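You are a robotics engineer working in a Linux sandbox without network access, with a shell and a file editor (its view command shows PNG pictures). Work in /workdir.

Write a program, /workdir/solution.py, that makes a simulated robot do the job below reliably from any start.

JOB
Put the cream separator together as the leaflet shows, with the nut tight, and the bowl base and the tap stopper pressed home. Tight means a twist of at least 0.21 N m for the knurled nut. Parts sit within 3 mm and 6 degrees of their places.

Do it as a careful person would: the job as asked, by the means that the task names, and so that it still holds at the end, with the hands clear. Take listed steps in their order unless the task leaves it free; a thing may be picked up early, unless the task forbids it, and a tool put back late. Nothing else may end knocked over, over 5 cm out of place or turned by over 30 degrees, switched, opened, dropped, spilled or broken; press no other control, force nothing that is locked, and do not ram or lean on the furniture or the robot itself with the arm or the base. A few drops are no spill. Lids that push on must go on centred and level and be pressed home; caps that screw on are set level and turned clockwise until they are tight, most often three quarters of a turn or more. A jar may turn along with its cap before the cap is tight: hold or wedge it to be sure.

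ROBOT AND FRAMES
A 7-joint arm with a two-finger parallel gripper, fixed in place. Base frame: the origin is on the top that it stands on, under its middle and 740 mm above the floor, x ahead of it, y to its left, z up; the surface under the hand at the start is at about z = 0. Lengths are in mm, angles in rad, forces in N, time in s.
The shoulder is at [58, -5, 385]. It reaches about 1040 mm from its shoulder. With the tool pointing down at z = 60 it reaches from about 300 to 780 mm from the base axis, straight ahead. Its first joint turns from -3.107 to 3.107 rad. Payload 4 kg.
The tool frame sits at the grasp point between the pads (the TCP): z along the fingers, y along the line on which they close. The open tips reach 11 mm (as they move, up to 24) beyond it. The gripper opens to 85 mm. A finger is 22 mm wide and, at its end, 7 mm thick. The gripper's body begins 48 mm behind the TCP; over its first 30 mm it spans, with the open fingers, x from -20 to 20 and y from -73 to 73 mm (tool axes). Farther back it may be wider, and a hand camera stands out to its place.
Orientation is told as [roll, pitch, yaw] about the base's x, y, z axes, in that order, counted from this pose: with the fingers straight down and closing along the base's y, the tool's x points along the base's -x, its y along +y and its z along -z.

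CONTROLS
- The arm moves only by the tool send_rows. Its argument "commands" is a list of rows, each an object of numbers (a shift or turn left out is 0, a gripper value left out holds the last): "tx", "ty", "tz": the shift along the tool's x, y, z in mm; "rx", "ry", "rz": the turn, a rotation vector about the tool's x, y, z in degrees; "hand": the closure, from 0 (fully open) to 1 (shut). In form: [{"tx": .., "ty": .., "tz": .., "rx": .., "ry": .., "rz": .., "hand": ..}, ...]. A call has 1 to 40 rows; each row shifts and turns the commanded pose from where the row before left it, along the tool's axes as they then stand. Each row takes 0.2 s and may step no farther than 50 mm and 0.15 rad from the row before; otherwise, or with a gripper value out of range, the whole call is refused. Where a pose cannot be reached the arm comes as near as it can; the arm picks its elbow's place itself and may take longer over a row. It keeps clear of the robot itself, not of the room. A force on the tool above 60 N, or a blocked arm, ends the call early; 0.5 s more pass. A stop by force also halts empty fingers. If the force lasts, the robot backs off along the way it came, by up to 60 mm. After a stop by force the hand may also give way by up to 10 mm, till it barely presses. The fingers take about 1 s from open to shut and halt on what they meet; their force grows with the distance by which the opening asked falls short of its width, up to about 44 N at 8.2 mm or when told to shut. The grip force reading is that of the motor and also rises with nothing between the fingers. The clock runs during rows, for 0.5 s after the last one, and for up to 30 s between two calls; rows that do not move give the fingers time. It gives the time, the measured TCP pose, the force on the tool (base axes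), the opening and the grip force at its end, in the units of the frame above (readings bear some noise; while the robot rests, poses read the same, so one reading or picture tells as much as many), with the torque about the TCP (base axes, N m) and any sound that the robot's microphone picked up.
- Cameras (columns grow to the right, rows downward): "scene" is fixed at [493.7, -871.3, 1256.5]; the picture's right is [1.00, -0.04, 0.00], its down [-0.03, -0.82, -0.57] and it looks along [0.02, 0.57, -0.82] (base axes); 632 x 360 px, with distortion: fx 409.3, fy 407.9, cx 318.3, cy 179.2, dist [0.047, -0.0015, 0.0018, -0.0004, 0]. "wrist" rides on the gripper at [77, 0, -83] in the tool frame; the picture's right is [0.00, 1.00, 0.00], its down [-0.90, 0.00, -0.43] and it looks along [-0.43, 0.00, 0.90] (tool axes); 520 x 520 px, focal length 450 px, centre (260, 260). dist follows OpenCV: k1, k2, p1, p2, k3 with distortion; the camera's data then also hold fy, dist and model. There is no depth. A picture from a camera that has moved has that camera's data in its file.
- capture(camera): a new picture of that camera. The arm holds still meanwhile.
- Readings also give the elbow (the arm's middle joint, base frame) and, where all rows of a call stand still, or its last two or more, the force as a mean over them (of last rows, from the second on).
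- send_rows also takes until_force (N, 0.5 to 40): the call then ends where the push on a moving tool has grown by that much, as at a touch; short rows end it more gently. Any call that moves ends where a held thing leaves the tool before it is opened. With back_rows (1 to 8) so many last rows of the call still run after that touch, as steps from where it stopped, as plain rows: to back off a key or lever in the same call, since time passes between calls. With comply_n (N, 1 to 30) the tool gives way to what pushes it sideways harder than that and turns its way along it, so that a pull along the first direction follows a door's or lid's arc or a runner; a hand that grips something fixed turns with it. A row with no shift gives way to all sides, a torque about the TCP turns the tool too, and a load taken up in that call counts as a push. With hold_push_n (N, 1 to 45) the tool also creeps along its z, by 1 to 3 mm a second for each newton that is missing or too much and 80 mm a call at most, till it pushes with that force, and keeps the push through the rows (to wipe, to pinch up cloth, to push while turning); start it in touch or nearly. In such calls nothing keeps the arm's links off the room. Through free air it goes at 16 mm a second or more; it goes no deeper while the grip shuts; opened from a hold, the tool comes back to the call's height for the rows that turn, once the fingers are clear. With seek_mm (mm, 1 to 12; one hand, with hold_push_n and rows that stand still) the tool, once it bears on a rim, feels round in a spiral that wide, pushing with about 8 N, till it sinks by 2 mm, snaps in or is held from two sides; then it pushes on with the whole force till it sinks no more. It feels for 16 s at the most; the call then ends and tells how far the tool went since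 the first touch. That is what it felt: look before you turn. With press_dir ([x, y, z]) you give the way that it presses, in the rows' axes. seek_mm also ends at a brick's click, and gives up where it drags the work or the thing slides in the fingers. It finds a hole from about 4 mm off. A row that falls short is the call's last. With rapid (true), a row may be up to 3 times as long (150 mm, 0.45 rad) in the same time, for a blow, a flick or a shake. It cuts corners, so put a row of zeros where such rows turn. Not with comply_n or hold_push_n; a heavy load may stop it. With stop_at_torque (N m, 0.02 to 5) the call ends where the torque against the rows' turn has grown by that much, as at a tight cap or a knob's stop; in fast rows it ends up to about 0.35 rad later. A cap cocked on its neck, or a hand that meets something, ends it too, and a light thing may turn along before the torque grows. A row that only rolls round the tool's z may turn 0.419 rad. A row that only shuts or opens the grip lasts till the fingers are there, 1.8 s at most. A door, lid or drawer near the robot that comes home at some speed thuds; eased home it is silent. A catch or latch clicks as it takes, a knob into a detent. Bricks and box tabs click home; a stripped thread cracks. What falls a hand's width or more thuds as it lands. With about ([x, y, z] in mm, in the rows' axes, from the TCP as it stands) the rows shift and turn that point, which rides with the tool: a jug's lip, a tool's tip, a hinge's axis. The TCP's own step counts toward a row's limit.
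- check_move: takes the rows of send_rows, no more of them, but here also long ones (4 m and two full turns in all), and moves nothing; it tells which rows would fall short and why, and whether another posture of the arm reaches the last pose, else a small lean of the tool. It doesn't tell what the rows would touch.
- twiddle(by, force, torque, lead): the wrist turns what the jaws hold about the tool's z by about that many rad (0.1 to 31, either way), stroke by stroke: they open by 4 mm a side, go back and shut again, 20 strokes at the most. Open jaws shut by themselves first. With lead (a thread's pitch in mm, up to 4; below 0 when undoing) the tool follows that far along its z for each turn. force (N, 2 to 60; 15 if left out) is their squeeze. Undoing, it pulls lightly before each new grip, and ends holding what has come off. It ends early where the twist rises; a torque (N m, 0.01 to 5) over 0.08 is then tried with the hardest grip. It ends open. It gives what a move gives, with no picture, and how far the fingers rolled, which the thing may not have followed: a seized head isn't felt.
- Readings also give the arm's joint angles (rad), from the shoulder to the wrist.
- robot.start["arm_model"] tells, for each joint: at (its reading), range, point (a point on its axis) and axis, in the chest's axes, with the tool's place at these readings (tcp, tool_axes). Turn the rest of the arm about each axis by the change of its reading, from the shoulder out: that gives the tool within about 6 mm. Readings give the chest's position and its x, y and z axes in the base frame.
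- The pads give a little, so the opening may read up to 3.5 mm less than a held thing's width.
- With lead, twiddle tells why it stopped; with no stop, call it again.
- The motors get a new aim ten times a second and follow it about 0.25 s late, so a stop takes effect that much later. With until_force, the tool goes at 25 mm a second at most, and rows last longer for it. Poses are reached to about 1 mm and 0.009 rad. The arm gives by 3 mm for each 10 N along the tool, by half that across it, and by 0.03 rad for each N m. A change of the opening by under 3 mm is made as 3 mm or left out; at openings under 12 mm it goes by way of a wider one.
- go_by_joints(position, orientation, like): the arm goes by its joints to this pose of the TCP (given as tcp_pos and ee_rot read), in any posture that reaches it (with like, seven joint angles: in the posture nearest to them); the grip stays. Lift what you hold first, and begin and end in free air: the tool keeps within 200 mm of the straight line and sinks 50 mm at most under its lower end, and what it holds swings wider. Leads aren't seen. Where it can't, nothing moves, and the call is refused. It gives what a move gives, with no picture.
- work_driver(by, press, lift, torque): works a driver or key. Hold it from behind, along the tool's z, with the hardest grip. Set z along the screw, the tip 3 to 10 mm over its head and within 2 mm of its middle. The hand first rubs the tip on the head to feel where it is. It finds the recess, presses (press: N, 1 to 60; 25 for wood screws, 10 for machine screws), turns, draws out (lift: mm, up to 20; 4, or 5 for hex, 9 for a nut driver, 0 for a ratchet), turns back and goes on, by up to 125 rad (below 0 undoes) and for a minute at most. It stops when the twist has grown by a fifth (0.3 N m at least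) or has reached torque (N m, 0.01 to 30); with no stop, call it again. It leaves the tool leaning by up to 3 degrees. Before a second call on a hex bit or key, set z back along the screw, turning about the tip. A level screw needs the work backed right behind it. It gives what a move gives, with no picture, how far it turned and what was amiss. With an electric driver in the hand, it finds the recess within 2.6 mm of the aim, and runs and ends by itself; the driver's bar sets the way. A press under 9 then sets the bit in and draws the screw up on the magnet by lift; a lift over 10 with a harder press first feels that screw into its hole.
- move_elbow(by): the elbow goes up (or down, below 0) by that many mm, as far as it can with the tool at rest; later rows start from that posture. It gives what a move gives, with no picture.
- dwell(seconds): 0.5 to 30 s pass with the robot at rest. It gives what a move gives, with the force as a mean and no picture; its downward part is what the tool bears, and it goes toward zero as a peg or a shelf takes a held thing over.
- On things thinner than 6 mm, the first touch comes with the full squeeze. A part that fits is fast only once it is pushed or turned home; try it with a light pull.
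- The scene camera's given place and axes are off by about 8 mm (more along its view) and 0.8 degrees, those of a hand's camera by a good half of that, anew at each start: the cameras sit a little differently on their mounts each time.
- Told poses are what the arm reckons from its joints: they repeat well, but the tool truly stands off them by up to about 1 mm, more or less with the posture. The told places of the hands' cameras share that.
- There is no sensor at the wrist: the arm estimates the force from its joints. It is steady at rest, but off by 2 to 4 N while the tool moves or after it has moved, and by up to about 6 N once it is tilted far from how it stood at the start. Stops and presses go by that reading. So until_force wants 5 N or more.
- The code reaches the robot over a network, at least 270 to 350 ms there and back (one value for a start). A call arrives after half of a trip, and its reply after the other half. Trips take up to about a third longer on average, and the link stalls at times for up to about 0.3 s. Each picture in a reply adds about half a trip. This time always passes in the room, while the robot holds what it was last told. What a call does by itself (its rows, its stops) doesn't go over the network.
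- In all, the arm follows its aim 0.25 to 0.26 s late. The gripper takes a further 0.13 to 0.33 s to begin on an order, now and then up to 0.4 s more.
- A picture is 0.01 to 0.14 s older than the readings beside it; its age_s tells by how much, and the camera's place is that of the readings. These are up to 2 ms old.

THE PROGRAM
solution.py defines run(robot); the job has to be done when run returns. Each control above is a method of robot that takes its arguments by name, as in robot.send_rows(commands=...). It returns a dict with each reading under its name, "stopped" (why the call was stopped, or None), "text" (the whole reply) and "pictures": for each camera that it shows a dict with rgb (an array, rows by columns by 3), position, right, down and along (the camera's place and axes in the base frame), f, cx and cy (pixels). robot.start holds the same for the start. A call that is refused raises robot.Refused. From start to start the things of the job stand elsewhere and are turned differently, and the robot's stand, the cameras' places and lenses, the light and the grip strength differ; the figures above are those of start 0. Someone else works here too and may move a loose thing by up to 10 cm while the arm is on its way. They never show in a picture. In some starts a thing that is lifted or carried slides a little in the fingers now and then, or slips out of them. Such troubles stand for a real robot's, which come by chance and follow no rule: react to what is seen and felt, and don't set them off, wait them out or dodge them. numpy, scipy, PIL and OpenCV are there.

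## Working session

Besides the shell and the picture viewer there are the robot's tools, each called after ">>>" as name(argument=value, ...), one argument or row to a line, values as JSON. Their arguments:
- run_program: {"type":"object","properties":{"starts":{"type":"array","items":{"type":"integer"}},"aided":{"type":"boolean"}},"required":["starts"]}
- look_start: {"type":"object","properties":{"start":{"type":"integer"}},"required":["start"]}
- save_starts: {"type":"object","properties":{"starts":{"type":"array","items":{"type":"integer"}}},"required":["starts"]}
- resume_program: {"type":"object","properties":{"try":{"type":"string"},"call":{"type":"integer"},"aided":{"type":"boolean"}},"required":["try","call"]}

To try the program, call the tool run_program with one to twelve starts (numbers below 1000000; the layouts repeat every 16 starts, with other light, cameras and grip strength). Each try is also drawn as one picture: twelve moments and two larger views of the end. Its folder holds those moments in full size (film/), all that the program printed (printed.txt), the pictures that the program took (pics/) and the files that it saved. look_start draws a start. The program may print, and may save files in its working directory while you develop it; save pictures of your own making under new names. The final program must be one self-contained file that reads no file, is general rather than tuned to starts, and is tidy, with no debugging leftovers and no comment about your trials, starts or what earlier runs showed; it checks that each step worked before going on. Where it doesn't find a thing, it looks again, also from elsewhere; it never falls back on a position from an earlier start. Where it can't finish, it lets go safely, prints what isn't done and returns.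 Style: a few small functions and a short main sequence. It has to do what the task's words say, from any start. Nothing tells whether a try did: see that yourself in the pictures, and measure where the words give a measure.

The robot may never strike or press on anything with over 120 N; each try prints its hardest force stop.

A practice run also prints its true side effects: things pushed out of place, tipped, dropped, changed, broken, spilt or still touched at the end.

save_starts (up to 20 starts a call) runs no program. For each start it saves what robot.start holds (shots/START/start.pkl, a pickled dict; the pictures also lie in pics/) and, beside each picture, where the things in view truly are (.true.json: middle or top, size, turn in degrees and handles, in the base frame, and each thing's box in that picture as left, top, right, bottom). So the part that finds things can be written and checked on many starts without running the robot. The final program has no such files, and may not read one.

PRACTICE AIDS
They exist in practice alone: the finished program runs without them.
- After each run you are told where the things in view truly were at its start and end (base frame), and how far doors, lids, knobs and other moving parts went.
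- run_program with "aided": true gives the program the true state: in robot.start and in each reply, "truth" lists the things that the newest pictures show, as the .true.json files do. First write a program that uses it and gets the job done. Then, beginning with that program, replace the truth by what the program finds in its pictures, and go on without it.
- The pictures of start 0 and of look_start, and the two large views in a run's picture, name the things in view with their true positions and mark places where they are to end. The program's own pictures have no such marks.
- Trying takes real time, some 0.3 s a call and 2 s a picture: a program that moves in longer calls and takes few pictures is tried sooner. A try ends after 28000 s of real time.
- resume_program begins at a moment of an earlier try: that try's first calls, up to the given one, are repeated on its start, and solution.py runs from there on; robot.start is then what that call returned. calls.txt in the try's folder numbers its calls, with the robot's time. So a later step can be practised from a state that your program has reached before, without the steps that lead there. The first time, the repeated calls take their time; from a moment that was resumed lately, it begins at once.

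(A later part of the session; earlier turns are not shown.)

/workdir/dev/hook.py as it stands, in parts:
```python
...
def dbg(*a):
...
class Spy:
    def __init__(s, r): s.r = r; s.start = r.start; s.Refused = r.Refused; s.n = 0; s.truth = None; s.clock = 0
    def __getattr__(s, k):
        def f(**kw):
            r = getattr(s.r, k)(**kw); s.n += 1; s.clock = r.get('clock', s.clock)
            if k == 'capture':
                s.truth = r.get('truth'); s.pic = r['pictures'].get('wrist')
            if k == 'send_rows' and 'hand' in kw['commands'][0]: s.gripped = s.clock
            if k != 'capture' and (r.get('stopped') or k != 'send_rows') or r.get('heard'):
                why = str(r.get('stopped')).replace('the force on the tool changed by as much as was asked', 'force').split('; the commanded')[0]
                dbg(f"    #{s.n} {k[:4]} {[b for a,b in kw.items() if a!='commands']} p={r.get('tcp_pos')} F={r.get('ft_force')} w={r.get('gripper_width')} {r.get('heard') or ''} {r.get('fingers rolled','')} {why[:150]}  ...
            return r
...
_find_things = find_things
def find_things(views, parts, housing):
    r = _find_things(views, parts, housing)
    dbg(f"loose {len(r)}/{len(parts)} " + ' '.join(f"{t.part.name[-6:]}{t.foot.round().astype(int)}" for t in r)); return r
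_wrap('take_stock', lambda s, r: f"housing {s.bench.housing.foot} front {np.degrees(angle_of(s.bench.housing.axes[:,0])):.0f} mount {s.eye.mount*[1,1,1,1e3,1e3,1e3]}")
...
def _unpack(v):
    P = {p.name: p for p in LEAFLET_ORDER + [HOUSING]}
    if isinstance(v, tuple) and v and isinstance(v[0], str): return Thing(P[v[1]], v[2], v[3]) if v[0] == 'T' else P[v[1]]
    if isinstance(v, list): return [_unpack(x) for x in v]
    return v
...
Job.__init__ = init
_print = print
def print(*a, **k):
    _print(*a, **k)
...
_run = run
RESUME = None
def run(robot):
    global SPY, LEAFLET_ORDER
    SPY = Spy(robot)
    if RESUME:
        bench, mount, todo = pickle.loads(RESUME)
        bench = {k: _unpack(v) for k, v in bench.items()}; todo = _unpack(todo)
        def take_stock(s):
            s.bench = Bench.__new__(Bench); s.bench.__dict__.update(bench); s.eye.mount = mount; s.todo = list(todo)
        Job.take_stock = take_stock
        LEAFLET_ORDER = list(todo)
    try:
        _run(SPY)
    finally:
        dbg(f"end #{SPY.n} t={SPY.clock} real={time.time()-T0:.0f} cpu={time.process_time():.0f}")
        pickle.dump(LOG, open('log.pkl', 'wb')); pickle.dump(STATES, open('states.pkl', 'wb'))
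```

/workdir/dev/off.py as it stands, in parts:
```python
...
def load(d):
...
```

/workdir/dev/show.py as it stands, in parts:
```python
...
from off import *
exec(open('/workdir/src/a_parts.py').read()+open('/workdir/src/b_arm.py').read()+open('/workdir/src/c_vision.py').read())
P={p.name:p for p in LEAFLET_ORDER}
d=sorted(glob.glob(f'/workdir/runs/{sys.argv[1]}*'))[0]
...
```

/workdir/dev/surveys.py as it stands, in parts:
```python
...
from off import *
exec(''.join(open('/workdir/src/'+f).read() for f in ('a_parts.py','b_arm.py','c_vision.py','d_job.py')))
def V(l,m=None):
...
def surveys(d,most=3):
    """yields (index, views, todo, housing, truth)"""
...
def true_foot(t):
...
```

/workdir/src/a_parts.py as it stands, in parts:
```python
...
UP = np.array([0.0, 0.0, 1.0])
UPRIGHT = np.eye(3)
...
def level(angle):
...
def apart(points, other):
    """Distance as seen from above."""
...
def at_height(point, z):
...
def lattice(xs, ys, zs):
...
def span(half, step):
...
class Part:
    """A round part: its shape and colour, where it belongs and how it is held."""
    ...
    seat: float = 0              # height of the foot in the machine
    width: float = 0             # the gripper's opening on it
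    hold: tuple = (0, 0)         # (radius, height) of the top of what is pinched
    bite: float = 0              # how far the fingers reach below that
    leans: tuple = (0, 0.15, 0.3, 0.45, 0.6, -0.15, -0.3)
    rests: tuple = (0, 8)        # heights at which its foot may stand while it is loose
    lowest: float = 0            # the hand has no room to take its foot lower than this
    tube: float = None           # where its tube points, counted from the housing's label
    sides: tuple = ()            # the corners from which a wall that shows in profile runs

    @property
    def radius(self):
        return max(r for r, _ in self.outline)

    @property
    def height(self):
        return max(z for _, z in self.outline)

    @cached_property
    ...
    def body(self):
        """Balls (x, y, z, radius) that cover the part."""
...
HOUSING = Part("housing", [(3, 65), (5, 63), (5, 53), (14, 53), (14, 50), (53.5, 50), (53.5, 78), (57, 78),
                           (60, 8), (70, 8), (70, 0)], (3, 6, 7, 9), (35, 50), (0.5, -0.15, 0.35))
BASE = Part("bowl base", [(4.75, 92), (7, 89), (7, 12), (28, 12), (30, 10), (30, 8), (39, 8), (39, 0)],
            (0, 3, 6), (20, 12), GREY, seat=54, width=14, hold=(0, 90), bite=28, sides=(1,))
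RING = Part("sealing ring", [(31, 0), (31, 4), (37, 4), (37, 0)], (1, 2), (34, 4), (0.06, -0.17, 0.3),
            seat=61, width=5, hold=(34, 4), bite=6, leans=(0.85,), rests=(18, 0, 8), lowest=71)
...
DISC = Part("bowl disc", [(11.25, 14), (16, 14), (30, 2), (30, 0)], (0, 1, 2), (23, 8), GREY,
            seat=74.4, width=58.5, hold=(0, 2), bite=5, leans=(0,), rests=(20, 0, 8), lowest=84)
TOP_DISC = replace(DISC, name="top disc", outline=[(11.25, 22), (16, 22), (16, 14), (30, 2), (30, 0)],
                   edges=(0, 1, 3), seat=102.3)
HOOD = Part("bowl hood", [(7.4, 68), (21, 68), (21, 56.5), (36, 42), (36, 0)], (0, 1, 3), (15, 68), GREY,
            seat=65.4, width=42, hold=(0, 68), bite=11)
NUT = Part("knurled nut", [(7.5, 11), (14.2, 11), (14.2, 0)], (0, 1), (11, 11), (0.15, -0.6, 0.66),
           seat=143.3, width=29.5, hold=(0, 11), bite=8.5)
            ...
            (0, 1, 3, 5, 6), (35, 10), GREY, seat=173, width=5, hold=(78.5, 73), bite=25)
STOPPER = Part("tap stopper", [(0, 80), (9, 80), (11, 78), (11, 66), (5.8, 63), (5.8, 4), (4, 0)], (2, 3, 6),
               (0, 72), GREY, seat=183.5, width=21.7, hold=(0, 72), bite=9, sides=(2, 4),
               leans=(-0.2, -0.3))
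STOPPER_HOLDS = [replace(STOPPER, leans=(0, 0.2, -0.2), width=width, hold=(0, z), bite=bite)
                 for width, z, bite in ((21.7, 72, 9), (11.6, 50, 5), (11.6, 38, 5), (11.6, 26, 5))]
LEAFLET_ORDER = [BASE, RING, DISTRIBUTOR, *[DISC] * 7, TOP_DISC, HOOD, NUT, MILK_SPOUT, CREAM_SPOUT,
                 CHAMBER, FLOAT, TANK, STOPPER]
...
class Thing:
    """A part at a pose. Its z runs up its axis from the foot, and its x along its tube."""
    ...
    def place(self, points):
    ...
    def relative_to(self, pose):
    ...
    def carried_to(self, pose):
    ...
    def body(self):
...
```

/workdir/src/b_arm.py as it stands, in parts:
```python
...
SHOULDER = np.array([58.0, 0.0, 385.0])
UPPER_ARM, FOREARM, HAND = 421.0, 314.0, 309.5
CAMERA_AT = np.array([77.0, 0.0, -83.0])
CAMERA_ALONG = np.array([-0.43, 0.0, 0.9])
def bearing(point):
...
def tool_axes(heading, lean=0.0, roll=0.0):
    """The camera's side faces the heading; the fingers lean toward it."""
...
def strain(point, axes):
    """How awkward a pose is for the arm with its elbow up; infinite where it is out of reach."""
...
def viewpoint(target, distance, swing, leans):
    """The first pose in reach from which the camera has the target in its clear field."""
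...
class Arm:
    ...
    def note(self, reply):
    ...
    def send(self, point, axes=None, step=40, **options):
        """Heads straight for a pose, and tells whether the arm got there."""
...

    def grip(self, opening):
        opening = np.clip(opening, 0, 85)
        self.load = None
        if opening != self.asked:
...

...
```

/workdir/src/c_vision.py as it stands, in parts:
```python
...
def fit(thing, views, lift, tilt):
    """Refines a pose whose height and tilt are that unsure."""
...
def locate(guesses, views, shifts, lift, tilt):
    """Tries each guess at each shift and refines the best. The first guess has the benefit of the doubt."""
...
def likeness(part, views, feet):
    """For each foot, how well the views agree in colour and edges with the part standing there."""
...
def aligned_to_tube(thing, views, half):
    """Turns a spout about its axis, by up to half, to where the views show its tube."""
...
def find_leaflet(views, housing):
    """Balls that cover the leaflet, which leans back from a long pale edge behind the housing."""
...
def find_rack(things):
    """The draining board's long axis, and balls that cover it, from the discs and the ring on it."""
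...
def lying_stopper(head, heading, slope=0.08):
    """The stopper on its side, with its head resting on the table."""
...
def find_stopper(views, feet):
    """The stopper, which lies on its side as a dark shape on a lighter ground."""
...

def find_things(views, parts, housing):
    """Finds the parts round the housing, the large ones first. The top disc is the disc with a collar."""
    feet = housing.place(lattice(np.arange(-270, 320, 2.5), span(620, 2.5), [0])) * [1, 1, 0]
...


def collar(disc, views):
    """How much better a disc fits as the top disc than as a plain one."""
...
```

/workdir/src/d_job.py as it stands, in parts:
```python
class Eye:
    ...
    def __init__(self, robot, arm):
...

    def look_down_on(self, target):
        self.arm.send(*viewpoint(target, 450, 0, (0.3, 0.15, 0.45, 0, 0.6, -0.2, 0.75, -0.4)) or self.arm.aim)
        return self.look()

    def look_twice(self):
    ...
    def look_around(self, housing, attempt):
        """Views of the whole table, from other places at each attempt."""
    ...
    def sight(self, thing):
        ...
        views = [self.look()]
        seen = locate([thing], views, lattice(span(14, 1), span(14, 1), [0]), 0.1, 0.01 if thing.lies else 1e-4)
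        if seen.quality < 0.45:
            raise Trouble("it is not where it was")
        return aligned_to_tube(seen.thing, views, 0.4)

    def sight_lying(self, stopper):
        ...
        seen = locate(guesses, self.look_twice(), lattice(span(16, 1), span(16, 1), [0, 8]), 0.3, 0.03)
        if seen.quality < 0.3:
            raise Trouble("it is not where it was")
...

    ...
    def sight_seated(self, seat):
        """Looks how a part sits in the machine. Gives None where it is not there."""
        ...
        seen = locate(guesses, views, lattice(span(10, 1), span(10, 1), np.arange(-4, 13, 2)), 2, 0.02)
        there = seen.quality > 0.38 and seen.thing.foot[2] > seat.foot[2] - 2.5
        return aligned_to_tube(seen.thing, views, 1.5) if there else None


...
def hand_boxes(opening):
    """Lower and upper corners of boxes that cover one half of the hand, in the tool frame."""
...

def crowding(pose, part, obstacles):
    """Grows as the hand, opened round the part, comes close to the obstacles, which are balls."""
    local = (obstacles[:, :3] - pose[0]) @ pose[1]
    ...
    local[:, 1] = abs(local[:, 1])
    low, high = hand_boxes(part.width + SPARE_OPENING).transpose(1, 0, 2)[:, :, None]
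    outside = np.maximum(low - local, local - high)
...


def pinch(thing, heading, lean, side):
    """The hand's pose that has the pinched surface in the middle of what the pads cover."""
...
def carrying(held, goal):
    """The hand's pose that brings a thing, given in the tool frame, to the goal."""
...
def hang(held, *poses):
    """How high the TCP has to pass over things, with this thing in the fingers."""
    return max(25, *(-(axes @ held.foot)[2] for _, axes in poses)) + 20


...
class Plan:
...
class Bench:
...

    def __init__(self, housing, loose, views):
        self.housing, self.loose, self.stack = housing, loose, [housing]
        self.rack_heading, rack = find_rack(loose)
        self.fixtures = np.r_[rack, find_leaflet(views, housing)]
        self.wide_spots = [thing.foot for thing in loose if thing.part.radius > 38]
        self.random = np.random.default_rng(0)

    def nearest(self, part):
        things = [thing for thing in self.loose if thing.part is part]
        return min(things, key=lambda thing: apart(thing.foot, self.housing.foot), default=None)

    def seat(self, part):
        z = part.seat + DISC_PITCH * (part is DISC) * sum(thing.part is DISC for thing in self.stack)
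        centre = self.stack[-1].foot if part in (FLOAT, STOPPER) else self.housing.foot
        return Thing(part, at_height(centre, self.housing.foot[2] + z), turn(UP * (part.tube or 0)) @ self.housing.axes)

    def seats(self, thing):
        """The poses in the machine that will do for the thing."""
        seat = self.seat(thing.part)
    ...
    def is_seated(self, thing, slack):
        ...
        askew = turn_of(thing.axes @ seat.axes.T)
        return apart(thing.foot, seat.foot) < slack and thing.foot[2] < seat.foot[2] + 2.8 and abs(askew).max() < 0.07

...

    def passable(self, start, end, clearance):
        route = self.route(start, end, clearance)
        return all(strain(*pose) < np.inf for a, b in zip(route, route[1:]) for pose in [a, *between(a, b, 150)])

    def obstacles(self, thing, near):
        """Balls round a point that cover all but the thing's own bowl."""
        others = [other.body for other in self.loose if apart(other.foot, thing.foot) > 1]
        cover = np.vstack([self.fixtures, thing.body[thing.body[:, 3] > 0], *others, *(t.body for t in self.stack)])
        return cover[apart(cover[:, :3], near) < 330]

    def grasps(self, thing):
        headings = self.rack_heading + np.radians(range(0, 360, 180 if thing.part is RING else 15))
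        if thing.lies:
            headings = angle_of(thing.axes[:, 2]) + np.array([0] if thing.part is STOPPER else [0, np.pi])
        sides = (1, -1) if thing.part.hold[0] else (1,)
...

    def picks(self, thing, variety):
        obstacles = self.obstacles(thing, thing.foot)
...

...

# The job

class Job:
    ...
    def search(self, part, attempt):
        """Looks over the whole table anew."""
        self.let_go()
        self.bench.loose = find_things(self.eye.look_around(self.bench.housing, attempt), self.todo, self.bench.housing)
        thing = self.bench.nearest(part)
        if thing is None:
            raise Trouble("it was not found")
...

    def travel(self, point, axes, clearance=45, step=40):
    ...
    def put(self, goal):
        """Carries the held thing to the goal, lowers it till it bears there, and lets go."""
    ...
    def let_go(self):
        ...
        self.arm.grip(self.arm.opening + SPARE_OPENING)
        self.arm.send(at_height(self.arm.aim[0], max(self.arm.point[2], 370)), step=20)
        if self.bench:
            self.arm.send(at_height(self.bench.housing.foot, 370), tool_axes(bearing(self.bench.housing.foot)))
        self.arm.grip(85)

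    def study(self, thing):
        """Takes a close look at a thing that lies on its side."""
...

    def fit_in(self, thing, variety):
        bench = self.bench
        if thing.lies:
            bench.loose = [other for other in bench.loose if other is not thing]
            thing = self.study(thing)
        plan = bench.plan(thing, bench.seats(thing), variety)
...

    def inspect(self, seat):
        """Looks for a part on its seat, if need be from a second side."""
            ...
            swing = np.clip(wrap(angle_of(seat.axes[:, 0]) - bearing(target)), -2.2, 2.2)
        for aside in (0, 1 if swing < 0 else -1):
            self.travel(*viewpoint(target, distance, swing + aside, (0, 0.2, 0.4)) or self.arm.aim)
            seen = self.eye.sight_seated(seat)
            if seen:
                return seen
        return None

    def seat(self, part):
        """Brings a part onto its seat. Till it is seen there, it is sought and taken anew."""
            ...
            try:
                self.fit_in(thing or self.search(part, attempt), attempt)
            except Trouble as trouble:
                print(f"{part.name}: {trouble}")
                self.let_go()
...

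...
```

View /workdir/tmp/s.png

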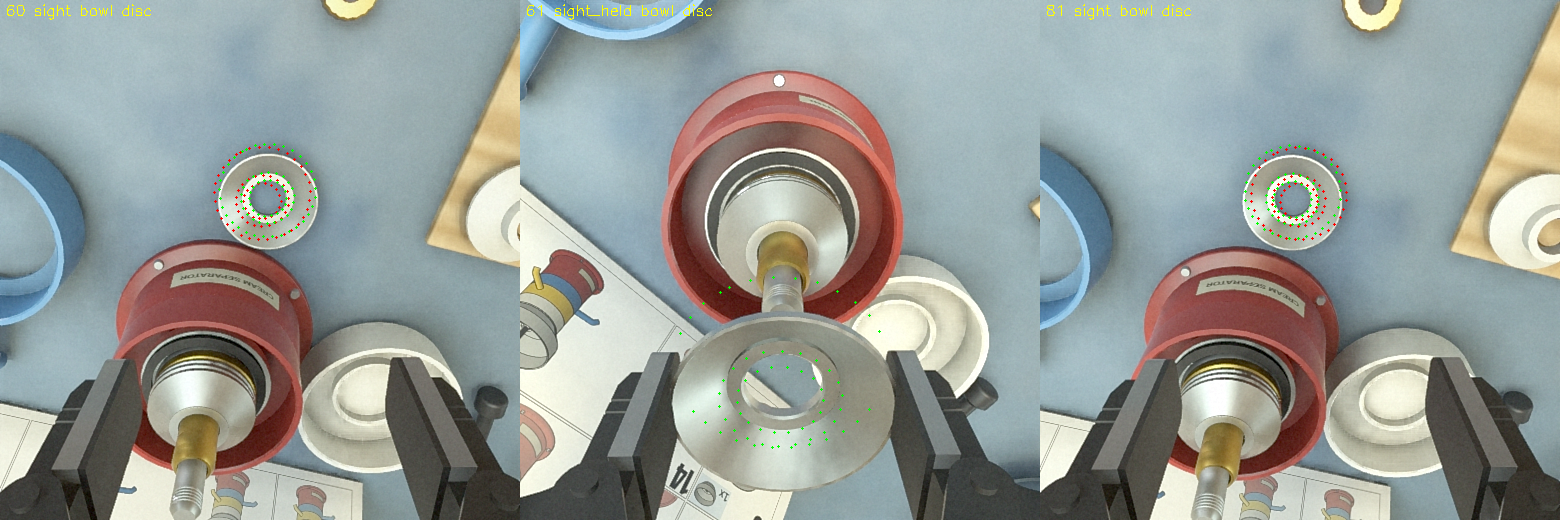

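```bash
cd /workdir; cp -r src src_v2; python3 - <<'P'
def sub(f, *pairs):
    s=open('src/'+f).read()
    for a,b in pairs:
        assert s.count(a)==1,(f,s.count(a),a)
        s=s.replace(a,b)
    open('src/'+f,'w').write(s)

sub('a_parts.py',
("""    sides: tuple = ()            # the corners from which a wall that shows in profile runs
""","""    sides: tuple = ()            # the corners from which a wall that shows in profile runs
    least: float = 0.5           # the share of its edges that has to show for it to count as seen
"""),
("""HOOD = Part(""","""UPTURNED_DISC = replace(DISC, name="upturned disc", outline=[(11.25, 2), (16, 2), (30, 14), (30, 12)],
                        hold=(0, 14), bite=11, leans=(1.0,), rests=(0, 8, 16))
DISCS = [DISC, TOP_DISC, UPTURNED_DISC]
HOOD = Part("""),
("""sides=(2, 4),
               leans=(-0.2, -0.3))""","""sides=(2, 4),
               leans=(-0.2, -0.3), least=0.3)"""),
)

sub('b_arm.py',
("""    def grip(self, opening):""","""    def clear_off(self):
        \"\"\"Takes the hand well up and to the middle, and brings the elbow back over the arm.\"\"\"
        self.send(at_height(self.aim[0], max(self.point[2], HOME[2])), step=20)
        self.send(HOME, tool_axes(0))
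        if self.is_wound:
            with suppress(self.robot.Refused):
                self.note(self.robot.go_by_joints(position=HOME.tolist(), orientation=[0, 0, np.pi], like=HOME_JOINTS))
                self.aim = self.pose

    @property
    def is_wound(self):
        \"\"\"The elbow has drifted aside, where the first joint runs out of its range.\"\"\"
        return abs(self.reply["joint angles"][2]) > 1.2

    def grip(self, opening):"""),
("""CAMERA_AT =""","""HOME = np.array([520.0, 0.0, 380.0])
HOME_JOINTS = [0, 0.3, 0, 1.6, 0, 1.25, 0]
CAMERA_AT ="""),
)

s=open('src/c_vision.py').read()
i=s.index('def find_things(')
s=s[:i]+'''def find_standing(forms, count, views, feet):
    """The things, up to a count, that fit best as one of these forms standing at one of the feet."""
    fits = []
    for part, z in ((part, z) for part in forms for z in part.rests):
        scores = likeness(part, views, feet + UP * z)
        for _ in range(count + 1):
            if scores.max() > 0.2:
                foot = feet[scores.argmax()]
                fits.append(fit(Thing(part, foot + UP * z, UPRIGHT), views, 0.1, 1e-4))
                scores[apart(feet, foot) < part.radius] = 0
    things = []
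    for seen in sorted(fits, key=lambda seen: -seen.quality):
        part, foot = seen.thing.part, seen.thing.foot
        if seen.quality > part.least and all(apart(foot, other.foot) > part.radius for other in things):
            things.append(aligned_to_tube(seen.thing, views, 3.3))
    return things[:count]


def find_things(views, parts, housing, socket=None):
    """Finds the parts round the housing, the large ones first. The ring's socket is shaped like the nut."""
    feet = housing.place(lattice(np.arange(-270, 320, 2.5), span(620, 2.5), [0])) * [1, 1, 0]
    feet = feet[(apart(feet, SHOULDER) > 160) & (apart(feet, housing.foot) > 75)]
    kinds = [DISC if part is TOP_DISC else part for part in parts]
    things = []
    for part in sorted(dict.fromkeys(kinds), key=lambda part: -part.radius * (part is not RING)):
        if part is STOPPER:
            things += find_stopper(views, feet[::2])
            continue
        spots = feet[apart(feet, socket) > 20] if part is NUT and socket is not None else feet
        for thing in find_standing([part, UPTURNED_DISC] if part is DISC else [part], kinds.count(part), views, spots):
            things.append(thing)
            feet = feet[apart(feet, thing.foot) > part.radius + 5]
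    discs = [thing for thing in things if thing.part is DISC]
    if discs and TOP_DISC in parts:
        max(discs, key=lambda disc: collar(disc, views)).part = TOP_DISC
    return things


'''+s[s.index('def collar('):]
open('src/c_vision.py','w').write(s)
P
cat > tmp/e.py <<'P'
exec(open('/workdir/dev/surveys.py').read())
for d in sorted(glob.glob(sys.argv[1])):
    socket=None
    for i,views,todo,housing,T in surveys(d,2):
        t0=time.time(); things=find_things(views,todo,housing,socket); out=[]
        if socket is None: socket=[t.foot for t in things if t.part is RING][0]
        for t in things:
            tr=[x for x in T if x['name']==t.part.name]
            c=t.place(UP*t.part.height/2)
            e=min([np.linalg.norm(true_foot(x)-c) for x in tr],default=None)
            if e is None and t.part not in (BASE,NUT,STOPPER) or e and e>(4 if t.part is not STOPPER else 14): out.append(f"{t.part.name}{t.foot.round()} e={e}")
        print(d[5:],i,len(things),len(todo),round(time.time()-t0),out,flush=True)
P
(python3 tmp/e.py 'runs/036_start2[0-6]' > tmp/o1.txt &  python3 tmp/e.py 'runs/036_start[13]?' > tmp/o2.txt; python3 tmp/e.py 'runs/036_start2[78]' >> tmp/o2.txt; wait); cat tmp/o1.txt tmp/o2.txt
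```

```text
036_start20 12 19 19 26 []
036_start21 12 18 19 24 []
036_start21 20 19 19 27 []
036_start22 12 19 19 30 []
036_start22 74 7 7 13 []
036_start23 12 19 19 24 []
036_start24 12 19 19 21 []
036_start24 52 13 13 17 ['milk tank[ 199. -163.    0.] e=None', 'milk spout[655. 118.  -0.] e=None', 'cream spout[701. 412.   0.] e=None', 'float chamber[412. -28.   0.] e=None', 'bowl hood[822. 123.   0.] e=None', 'bowl disc[ 438. -325.   20.] e=None', 'bowl disc[ 382. -379.   20.] e=None', 'bowl disc[ 329. -324.   20.] e=None', 'top disc[ 497. -162.   20.] e=None', 'upturned disc[577. -37.   0.] e=None', 'float[770. 212.   0.] e=None']
036_start25 12 19 19 21 []
036_start25 90 5 5 9 []
036_start26 12 19 19 21 []
036_start26 25 19 19 20 []
036_start19 12 19 19 29 []
036_start19 29 18 18 27 []
036_start30 12 19 19 19 []
036_start31 12 19 19 30 []
036_start31 20 19 19 32 []
036_start27 12 19 19 19 []
036_start28 12 19 19 33 []
036_start28 33 17 17 27 []
```

```bash
cd /workdir; cat > dev/sub.py <<'P'
def sub(f, *pairs):
    s=open('/workdir/src/'+f).read()
    for a,b in pairs:
        assert s.count(a)==1,(f,s.count(a),a)
        s=s.replace(a,b)
    open('/workdir/src/'+f,'w').write(s)
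def between(f,a,b,new):
    s=open('/workdir/src/'+f).read()
    i=s.index(a); j=s.index(b,i+1) if b else len(s)
    open('/workdir/src/'+f,'w').write(s[:i]+new+s[j:])
P
python3 - <<'P'
import sys; sys.path.insert(0,'dev')
from sub import *
sub('d_job.py',
("""    def look_down_on(self, target):
""","""    def look_down_on(self, target):
        if self.arm.is_wound:
            self.arm.clear_off()
"""),
("""        seen = locate([thing], views, lattice(span(14, 1), span(14, 1), [0]), 0.1, 0.01 if thing.lies else 1e-4)
        if seen.quality < 0.45:
""","""        guesses = [thing, *(replace(thing, part=part) for part in DISCS if thing.part in DISCS)]
        seen = locate(guesses, views, lattice(span(14, 1), span(14, 1), [0]), 0.1, 0.01 if thing.lies else 1e-4)
        if seen.quality < thing.part.least or seen.thing.part is not thing.part:
"""),
("if seen.quality < 0.3:","if seen.quality < STOPPER.least:"),
("seen.quality > 0.38 and","seen.quality > seat.part.least and"),
("""    return max(25, *(-(axes @ held.foot)[2] for _, axes in poses)) + 20
""","""    points = np.r_[held.body[:, :3], lattice([97], [0], [-66, -105])]
    return max(25, *(-(points @ axes[2]).min() for _, axes in poses)) + 20
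"""),
("abs(askew).max() < 0.07","abs(askew).max() < 0.09"),
)
between('d_job.py','    def __init__(self, housing, loose, views):','    def seat(self, part):','''    def __init__(self, housing, loose, views):
        self.housing, self.loose, self.stack = housing, loose, [housing]
        self.rack_heading, self.rack = find_rack(loose)
        self.leaflet = find_leaflet(views, housing)
        self.socket = self.nearest(RING).foot
        self.spots = [thing.foot for thing in loose if thing.part.radius > 29 and thing.foot[2] < 1]
        self.random = np.random.default_rng(0)

    def nearest(self, part):
        things = [t for t in self.loose if t.part is part or t.part is UPTURNED_DISC and part in DISCS]
        return min(things, key=lambda thing: apart(thing.foot, self.housing.foot), default=None)

    def free_spots(self, thing):
        """Places on the table that other parts have left."""
        others = self.cover(thing)
        return [spot for spot in self.spots if apart(others[:, :3], spot).min() > 45] or [thing.foot]

''')
between('d_job.py','    def passable(self','    def grasps(','''    def passable(self, start, end, clearance):
        route = self.route(start, end, clearance)
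        poses = [pose for a, b in zip(route, route[1:]) for pose in [a, *between(a, b, 100)]]
        return all(strain(*pose) < np.inf and crowding(pose, 60, self.leaflet) < 3 for pose in poses)

    def cover(self, thing):
        """Balls over all but the thing's own bowl. What juts out of the machine bars the way down, too."""
        machine = np.vstack([part.body for part in self.stack])
        jutting = machine[apart(machine[:, :3], self.housing.foot) > 72]
        below = np.vstack([jutting - [0, 0, drop, 0] for drop in range(35, 240, 35)])
        others = [other.body for other in self.loose if apart(other.foot, thing.foot) > 1]
        return np.vstack([self.rack, self.leaflet, machine, below, thing.body[thing.body[:, 3] > 0], *others])

''')
between('d_job.py','    def picks(self','# The job','''    def picks(self, thing, obstacles, variety):
        for grasp in self.grasps(thing):
            pose = pinch(thing, *grasp)
            cost = strain(*pose) + 2 * abs(grasp[1]) + variety * self.random.random()
            if cost < np.inf:
                yield Plan(cost + crowding(pose, thing.part.width, obstacles), thing, grasp)

    def plan(self, thing, goals_for, variety=0):
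        """The easiest way to pinch the thing and to bring it to one of the goals that suit the hold."""
        best, obstacles = Plan(np.inf), self.cover(thing)
        for pick in sorted(self.picks(thing, obstacles, variety), key=lambda pick: pick.cost)[:80]:
            start = pinch(thing, *pick.grasp)
            held = thing.relative_to(start)
            for goal in goals_for(held):
                end = carrying(held, goal)
                cost = pick.cost + strain(*end)
                if cost < best.cost:
                    cost += crowding(end, thing.part.width, obstacles)
                if cost < best.cost and self.passable(start, end, hang(held, start, end)):
                    best = replace(pick, cost=cost, goal=goal)
        return best

    def plan_seating(self, thing, variety=0):
        seats = self.seats(thing)
        return self.plan(thing, lambda held: seats, variety)

    def plan_laying_out(self, stopper):
        """A way to lay the stopper where the hand can easily take it by its head and stand it up."""
        places = [lying_stopper(spot + 30 * level(heading), heading)
                  for spot in self.free_spots(stopper) for heading in bearing(spot) + span(0.8, 0.8)]
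        places = sorted(places, key=lambda place: self.plan_seating(place).cost)[:5]
        plans = [self.plan(replace(stopper, part=hold), lambda held: places) for hold in STOPPER_HOLDS]
        return min(plans, key=lambda plan: plan.cost)

    def plan_turning_over(self, disc, variety):
        """A way to tip a disc past its edge, just over the table, so that it settles the right way up."""
        ends = [(at_height(spot, 62), tool_axes(heading, -1.0))
                for spot in self.free_spots(disc) for heading in span(3, 0.25)]
        return self.plan(disc, lambda held: [held.carried_to(end) for end in ends], variety)


''')
sub('d_job.py',
('''def crowding(pose, part, obstacles):
    """Grows as the hand, opened round the part, comes''','''def crowding(pose, width, obstacles):
    """Grows as the hand, opened round that width, comes'''),
("hand_boxes(part.width + SPARE","hand_boxes(width + SPARE"),
("""        self.bench.loose = find_things(self.eye.look_around(self.bench.housing, attempt), self.todo, self.bench.housing)
        thing = self.bench.nearest(part)
""","""        bench = self.bench
        bench.loose = find_things(self.eye.look_around(bench.housing, attempt), self.todo, bench.housing, bench.socket)
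        thing = bench.nearest(part)
"""),
("""        self.arm.send(at_height(self.arm.aim[0], max(self.arm.point[2], 370)), step=20)
        if self.bench:
            self.arm.send(at_height(self.bench.housing.foot, 370), tool_axes(bearing(self.bench.housing.foot)))
""","""        self.arm.clear_off()
"""),
)
between('d_job.py','    def fit_in(self','    def inspect(','''    def make_ready(self, thing, variety):
        """Turns over or lays out a thing that cannot go straight to its seat. Gives the plan from there."""
        bench = self.bench
        if thing.part is UPTURNED_DISC:
            self.carry(bench.plan_turning_over(thing, variety))
            thing = self.search(self.todo[0], variety)
        if thing.lies:
            bench.loose = [other for other in bench.loose if other is not thing]
            thing = self.study(thing)
        plan = bench.plan_seating(thing, variety)
        if thing.lies and plan.cost > 6:
            plan = bench.plan_laying_out(thing)
            self.carry(plan)
            plan = bench.plan_seating(self.study(plan.goal), variety)
        return plan

    def carry(self, plan):
        self.pick(plan)
        self.put(plan.goal)

''')
sub('d_job.py',
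("""            try:
                self.fit_in(thing or self.search(part, attempt), attempt)
""","""            try:
                if self.arm.is_wound:
                    self.arm.clear_off()
                self.carry(self.make_ready(thing or self.search(part, attempt), attempt))
"""),
("""        for aside in (0, 1 if swing < 0 else -1):
            self.travel(*viewpoint(target, distance, swing + aside, (0, 0.2, 0.4)) or self.arm.aim)
            seen = self.eye.sight_seated(seat)
""","""        for aside in (0, 1 if swing < 0 else -1):
            with suppress(Trouble):
                self.travel(*viewpoint(target, distance, swing + aside, (0, 0.2, 0.4)) or self.arm.aim)
            seen = self.eye.sight_seated(seat)
"""),
)
P
grep -n "fit_in\|wide_spots\|fixtures\|obstacles(" src/*.py dev/hook.py
```

```text
(no output)
```

```bash
cd /workdir; python3 - <<'P'
import sys; sys.path.insert(0,'dev')
from sub import *
sub('d_job.py',
("""            with suppress(Trouble):
                self.travel(*viewpoint(target, distance, swing + aside, (0, 0.2, 0.4)) or self.arm.aim)
""","""            try:
                self.travel(*viewpoint(target, distance, swing + aside, (0, 0.2, 0.4)) or self.arm.aim)
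            except Trouble:
                self.arm.clear_off()
"""),
("""        places = sorted(places, key=lambda place: self.plan_seating(place).cost)[:5]
""","""        costs = [self.plan_seating(place).cost for place in places]
        places = [place for place, cost in zip(places, costs) if cost <= min(costs) + 2]
"""))
s=open('dev/hook.py').read()
s=s.replace("""            r = getattr(s.r, k)(**kw); s.n += 1;""","""            fault = False
            if k == 'send_rows' and s.drop is not None:
                rows = kw['commands']
                if s.drop < len(rows):
                    rows = [dict(x) for x in rows[:s.drop + 4]]; rows[s.drop]['hand'] = max(0, 1 - (JOB.arm.opening + 8) / 85)
                    s.r.send_rows(commands=rows); s.n += 1; s.drop = None; fault = True
                    kw = dict(commands=[{'hand': float(1 - JOB.arm.asked / 85)}])
                else: s.drop -= len(rows)
            r = getattr(s.r, k)(**kw); s.n += 1
            if fault:
                r['stopped'] = 'FAULT'; s.fallen = JOB.held.part.name
            if k == 'capture' and s.fallen:
                T = [x for x in (r.get('truth') or []) if x['name'] == s.fallen and (x['centre'][2] != 27 or x['tilt'])]
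                for x in T:
                    m = f"    fell: {x['name']} {np.round(x['centre'])} tilt {x['tilt']}"
                    if m not in s.told and (s.fallen != 'bowl disc' or x['tilt'] or np.hypot(*(np.array(x['centre']) - JOB.bench.housing.foot)[:2]) > 5 and abs(x['centre'][2] - 27) > .6): dbg(m); s.told.add(m)
            if k == 'send_rows' and 'hand' in kw['commands'][0] and not fault and JOB.arm.asked < 84 and kw['commands'][0]['hand'] > 1 - JOB.arm.asked / 85 and sys._getframe(2).f_code.co_name == 'pick': s.fallen = None
            pass;""")
s=s.replace("s.truth = None; s.clock = 0","s.truth = None; s.clock = 0; s.drop = None; s.fallen = None; s.told = set()")
s=s.replace("""            if k != 'capture' and (r.get""","""            if k == 'send_rows' and 'left the' in str(r.get('stopped')): s.fallen = JOB.held.part.name
            if k != 'capture' and (r.get""")
s=s.replace("""_print = print
""","""FAULTS = 0
_travel = Job.travel
DROPPED = set()
def travel(s, point, axes, clearance=45, step=40):
    key = len(s.todo)
    if FAULTS and s.arm.load is not None and key not in DROPPED:
        DROPPED.add(key); rng = np.random.default_rng(int(abs(SPY.start['tcp_pos'][1] * 10 + s.bench.socket[0] * 100)) + key)
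        if rng.random() < (FAULTS if s.held.part is not DISC else FAULTS / 2):
            R = [s.arm.aim, *s.bench.route(s.arm.aim, (point, axes), clearance)]
            n = sum(len(between(a, b, 20 if i == 0 else step)) for i, (a, b) in enumerate(zip(R, R[1:])))
            SPY.drop = int(rng.integers(max(n - 3, 1)))
    try: _travel(s, point, axes, clearance, step)
    finally: SPY.drop = None
Job.travel = travel
_move = Arm.move
def move(s, point, axes=None, step=40):
    try: _move(s, point, axes, step)
    except Trouble as t:
        if 'get where' in str(t): dbg(f"    short: {point} at {s.point} q={np.round(s.reply['joint angles'],2).tolist()} {s.reply['text'][:200]}")
        raise
Arm.move = move
_print = print
""")
s=s.replace("""r.get('fingers rolled','')} {why""","""r.get('fingers rolled','')} {r['joint angles'] if k == 'go_by_joints' else ''} {why""")
s=s.replace("""            r = getattr(s.r, k)(**kw); s.n += 1
""","""            try: r = getattr(s.r, k)(**kw)
            except s.Refused as e: dbg(f"    REFUSED {k} {e}"); raise
            s.n += 1
""")
s=s.replace("""dbg(f"loose {len(r)}/{len(parts)} " + ' '.join(f"{t.part.name[-6:]}{t.foot.round().astype(int)}" for t in r)); return r""","""dbg(f"loose {len(r)}/{len(parts)} " + ' '.join(f"{t.part.name[-8:]}{t.foot.round().astype(int)}" for t in r if len(parts) == 19 or parts[0].name[-4:] == t.part.name[-4:])); return r""")
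s=s.replace("def find_things(views, parts, housing):\n    r = _find_things(views, parts, housing)","def find_things(views, parts, housing, socket=None):\n    r = _find_things(views, parts, housing, socket)")
s=s.replace("for p in LEAFLET_ORDER + [HOUSING]}","for p in LEAFLET_ORDER + [HOUSING, UPTURNED_DISC]}")
s=s.replace(""" {'+%.1fs' % (s.clock - s.gripped) if 'left the' in why else ''}""","").replace("""            if k == 'send_rows' and 'hand' in kw['commands'][0]: s.gripped = s.clock\n""","")
open('dev/hook.py','w').write(s)
s=open('dev/show.py').read().replace("for p in LEAFLET_ORDER}","for p in LEAFLET_ORDER+[UPTURNED_DISC]}"); open('dev/show.py','w').write(s)
P
sed -n 1,45p dev/hook.py
cat > dev/build.sh <<'E'
cd /workdir
cat src/a_parts.py src/b_arm.py src/c_vision.py src/d_job.py > solution.py
[ "$1" = final ] && exit
cat dev/hook.py >> solution.py
[ -n "$FAULTS" ] && echo "FAULTS = $FAULTS" >> solution.py
if [ -n "$1" ]; then python3 - "$1" "$2" >> solution.py <<'P'
import sys,pickle,glob
S=pickle.load(open(sorted(glob.glob(f'runs/{sys.argv[1]}*/states.pkl'))[0],'rb'))
b,m,t=pickle.loads(S[int(sys.argv[2])])
if 'fixtures' in b:
    import numpy as np
    f=b.pop('fixtures'); b['rack']=f[f[:,3]!=10]; b['leaflet']=f[f[:,3]==10]; b.pop('wide_spots')
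    L=pickle.loads(S[min(S)])[0]['loose']
    b['socket']=[x[2] for x in L if x[1]=='sealing ring'][0]
    b['spots']=[x[2] for x in L if x[2][2]<1 and x[1] not in ('float','knurled nut','tap stopper')]
print('RESUME =',repr(pickle.dumps((b,m,t))))
P
fi
python3 -c "import solution"; rm -f dev.txt
E
```

```text
# ---------------- development hook
import pickle, time, sys, traceback
np.set_printoptions(precision=1, suppress=True, linewidth=200)
LOG = []; OUT = open('dev.txt', 'w'); T0 = time.time()
def dbg(*a):
    print(*a, file=OUT, flush=True)
class Spy:
    def __init__(s, r): s.r = r; s.start = r.start; s.Refused = r.Refused; s.n = 0; s.truth = None; s.clock = 0; s.drop = None; s.fallen = None; s.told = set()
    def __getattr__(s, k):
        def f(**kw):
            fault = False
            if k == 'send_rows' and s.drop is not None:
                rows = kw['commands']
                if s.drop < len(rows):
                    rows = [dict(x) for x in rows[:s.drop + 4]]; rows[s.drop]['hand'] = max(0, 1 - (JOB.arm.opening + 8) / 85)
                    s.r.send_rows(commands=rows); s.n += 1; s.drop = None; fault = True
                    kw = dict(commands=[{'hand': float(1 - JOB.arm.asked / 85)}])
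                else: s.drop -= len(rows)
            try: r = getattr(s.r, k)(**kw)
            except s.Refused as e: dbg(f"    REFUSED {k} {e}"); raise
            s.n += 1
            if fault:
                r['stopped'] = 'FAULT'; s.fallen = JOB.held.part.name
            if k == 'capture' and s.fallen:
                T = [x for x in (r.get('truth') or []) if x['name'] == s.fallen and (x['centre'][2] != 27 or x['tilt'])]
                for x in T:
                    m = f"    fell: {x['name']} {np.round(x['centre'])} tilt {x['tilt']}"
                    if m not in s.told and (s.fallen != 'bowl disc' or x['tilt'] or np.hypot(*(np.array(x['centre']) - JOB.bench.housing.foot)[:2]) > 5 and abs(x['centre'][2] - 27) > .6): dbg(m); s.told.add(m)
            if k == 'send_rows' and 'hand' in kw['commands'][0] and not fault and JOB.arm.asked < 84 and kw['commands'][0]['hand'] > 1 - JOB.arm.asked / 85 and sys._getframe(2).f_code.co_name == 'pick': s.fallen = None
            pass; s.clock = r.get('clock', s.clock)
            if k == 'capture':
                s.truth = r.get('truth'); s.pic = r['pictures'].get('wrist')
            if k == 'send_rows' and 'left the' in str(r.get('stopped')): s.fallen = JOB.held.part.name
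            if k != 'capture' and (r.get('stopped') or k != 'send_rows') or r.get('heard'):
                why = str(r.get('stopped')).replace('the force on the tool changed by as much as was asked', 'force').split('; the commanded')[0]
                dbg(f"    #{s.n} {k[:4]} {[b for a,b in kw.items() if a!='commands']} p={r.get('tcp_pos')} F={r.get('ft_force')} w={r.get('gripper_width')} {r.get('heard') or ''} {r.get('fingers rolled','')} {r['joint angles'] if k == 'go_by_joints' else ''} {why[:150]}")
            return r
        return f
_look = Eye.look
def look(s):
    v = _look(s); who = sys._getframe(1).f_code.co_name
    LOG.append(dict(name=who + ' ' + (JOB.todo[0].name if JOB.todo else ''), pic=dict(SPY.pic), r={k: v for k, v in s.arm.reply.items() if k not in ('pictures', 'text')}, truth=SPY.truth, mount=s.mount, call=SPY.n))
    LOG[-1]['pic']['rgb'] = cv2.imencode('.png', SPY.pic['rgb'])[1]
```

```bash
cd /workdir; python3 - <<'P'
s=open('dev/hook.py').read()
s=s.replace("        LEAFLET_ORDER = list(todo)","        LEAFLET_ORDER = list(todo)[:STOP]").replace("RESUME = None","RESUME = None; STOP = 99")
open('dev/hook.py','w').write(s)
s=open('dev/build.sh').read().replace('if [ -n "$1" ]','[ -n "$STOP" ] && echo "STOP = $STOP" >> solution.py\nif [ -n "$1" ]',1)
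open('dev/build.sh','w').write(s)
P
grep "==" runs/036_start21/dev.txt | head -2; STOP=1 bash dev/build.sh 036_start21 59
```

```text
== bowl base #59 t=117.5 real=196 cpu=46
== sealing ring #82 t=183.8 real=256 cpu=48
```

>>> resume_program(
  try="036_start21",
  call=59,
  aided=true,
)

```text
start 21: the program ran to its end; ended at 176 s after 30 calls; force stops 0; side effects: none; picture: runs/037_start21/film.png
truly, at the start (base frame, mm): sealing ring middle [322.0, -406.0, 20.0], turned 45.0 degrees; milk distributor middle [607.0, -45.0, 28.0], turned 57.0 degrees; bowl disc middle [381.0, -355.0, 27.0], turned 45.0 degrees; bowl disc middle [436.0, -300.0, 27.0], turned 45.0 degrees; bowl disc middle [491.0, -244.0, 27.0], turned 45.0 degrees; bowl disc middle [546.0, -189.0, 27.0], turned 45.0 degrees; bowl disc middle [327.0, -301.0, 27.0], turned 45.0 degrees; bowl disc middle [382.0, -246.0, 27.0], turned 45.0 degrees; bowl disc middle [437.0, -191.0, 27.0], turned 45.0 degrees; top disc middle [492.0, -136.0, 31.0], turned 45.0 degrees; bowl hood middle [853.0, 114.0, 34.0], turned 31.0 degrees; milk spout middle [666.0, 166.0, 21.0], turned 51.0 degrees; cream spout middle [769.0, 283.0, 23.0], turned -124.0 degrees; float chamber middle [377.0, -67.0, 19.0], turned -23.0 degrees; float middle [939.0, 184.0, 12.0], turned 120.0 degrees; milk tank middle [229.0, -168.0, 37.0], turned 43.0 degrees
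truly, at the end (base frame, mm): sealing ring middle [322.0, -406.0, 20.0], turned 45.0 degrees; milk distributor middle [607.0, -45.0, 28.0], turned 57.0 degrees; bowl disc middle [381.0, -355.0, 27.0], turned 45.0 degrees; bowl disc middle [436.0, -300.0, 27.0], turned 45.0 degrees; bowl disc middle [491.0, -244.0, 27.0], turned 45.0 degrees; bowl disc middle [546.0, -189.0, 27.0], turned 45.0 degrees; bowl disc middle [327.0, -301.0, 27.0], turned 45.0 degrees; bowl disc middle [382.0, -246.0, 27.0], turned 45.0 degrees; bowl disc middle [437.0, -191.0, 27.0], turned 45.0 degrees; top disc middle [492.0, -136.0, 31.0], turned 45.0 degrees; bowl hood middle [853.0, 114.0, 34.0], turned 31.0 degrees; milk spout middle [666.0, 166.0, 21.0], turned 51.0 degrees; cream spout middle [769.0, 283.0, 23.0], turned -124.0 degrees; float chamber middle [377.0, -67.0, 19.0], turned -23.0 degrees; float middle [939.0, 184.0, 12.0], turned 120.0 degrees; milk tank middle [229.0, -168.0, 37.0], turned 43.0 degrees
```

```bash
cd /workdir; cat runs/037*/dev.txt | cut -c1-200; STOP=1 bash dev/build.sh 036_start24 193
```

```text
== bowl base #0 t=0 real=80 cpu=0
    #3 go_b [[520.0, 0.0, 380.0], [0, 0, 3.141592653589793], [0, 0.3, 0, 1.6, 0, 1.25, 0]] p=[520.1, -0.4, 380.1] F=[0.5, 2.2, 0.8] w=85.1   [0.079, 0.384, 0.124, 1.463, -0.049, 1.3, 0.051] None
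  [0] #6 loose q=0.74/0.74 d=[-0.3 -0.1  0. ] turn=[-0. -0.  0.] at=[725.7   0.6   0.1] 
  picked cost=0.0 swing=0.00 lean=0 side=1 hold=90 w=13.6
  [1] #13 held q=0.72/0.74 d=[ 0.3 -0.1  0. ] turn=[-0.  -0.2 -0. ] at=[514.2  45.5 114.2] 
    #15 send [7] p=[513.0, 46.4, 141.9] F=[0.5, 1.3, 1.3] w=13.6    stopped in row 7: force
  lowered ok swing=-0.10 lean=-0.01 dz=0.5 miss=[-0.2  0.3]
  [3] #22 seated q=0.84/0.86 d=[-0.2 -0.4  0.5] turn=[ 0.  -0.1  0. ] at=[513.   45.5  54.5] 
    #26 send [40] p=[513.7, 45.6, 169.0] F=[-0.9, 0.9, 4.9] w=0.0 snap   stopped in row 7: force
end #30 t=176.0 real=131 cpu=2
```

>>> resume_program(
  try="036_start24",
  call=204,
  aided=true,
)

```text
start 24: the program ran to its end; ended at 1071 s after 283 calls; force stops 0; side effects: none; picture: runs/038_start24/film.png
truly, at the start (base frame, mm): sealing ring middle [323.0, -429.0, 20.0], turned 44.0 degrees; milk distributor middle [597.0, -42.0, 28.0], turned 152.0 degrees; bowl disc middle [382.0, -378.0, 27.0], turned 44.0 degrees; bowl disc middle [438.0, -324.0, 27.0], turned 44.0 degrees; bowl disc middle [494.0, -270.0, 27.0], turned 44.0 degrees; bowl disc middle [550.0, -216.0, 27.0], turned 44.0 degrees; bowl disc middle [329.0, -324.0, 27.0], turned 44.0 degrees; bowl disc middle [385.0, -270.0, 27.0], turned 44.0 degrees; bowl disc middle [441.0, -215.0, 27.0], turned 44.0 degrees; top disc middle [497.0, -161.0, 31.0], turned 44.0 degrees; bowl hood middle [823.0, 123.0, 34.0], turned -161.0 degrees; milk spout middle [635.0, 138.0, 21.0], turned 46.0 degrees; cream spout middle [732.0, 415.0, 23.0], turned -85.0 degrees; float chamber middle [414.0, -28.0, 19.0], turned -131.0 degrees; float middle [771.0, 212.0, 12.0], turned -112.0 degrees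; milk tank middle [199.0, -163.0, 37.0], turned 41.0 degrees
truly, at the end (base frame, mm): sealing ring middle [513.0, 47.0, 63.0], turned 113.0 degrees; milk distributor middle [513.0, 46.0, 94.0], turned 166.0 degrees; bowl disc middle [382.0, -378.0, 27.0], turned 44.0 degrees; bowl disc middle [438.0, -324.0, 27.0], turned 44.0 degrees; bowl disc middle [512.0, 46.0, 89.0], turned 44.0 degrees; bowl disc middle [513.0, 46.0, 81.0], turned 48.0 degrees; bowl disc middle [329.0, -324.0, 27.0], turned 44.0 degrees; bowl disc middle [610.0, -61.0, 7.0], turned -16.0 degrees; bowl disc middle [513.0, 46.0, 85.0], turned 44.0 degrees; top disc middle [497.0, -161.0, 31.0], turned 44.0 degrees; bowl hood middle [823.0, 123.0, 34.0], turned -161.0 degrees; milk spout middle [635.0, 138.0, 21.0], turned 46.0 degrees; cream spout middle [732.0, 415.0, 23.0], turned -85.0 degrees; float chamber middle [413.0, -28.0, 19.0], turned -132.0 degrees; float middle [771.0, 212.0, 12.0], turned -112.0 degrees; milk tank middle [199.0, -163.0, 37.0], turned 41.0 degrees
bowl disc: it is not where it was
bowl disc: the fingers missed it
bowl disc: the fingers missed it
bowl disc: the fingers missed it
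bowl disc: the fingers missed it
bowl disc: the fingers missed it
bowl disc: the fingers missed it
Stopped: the bowl disc could not be put in. Not done: bowl disc, bowl disc, bowl disc, bowl disc, top disc, bowl hood, knurled nut, milk spout, cream spout, float chamber, float, milk tank, tap stopper.
```

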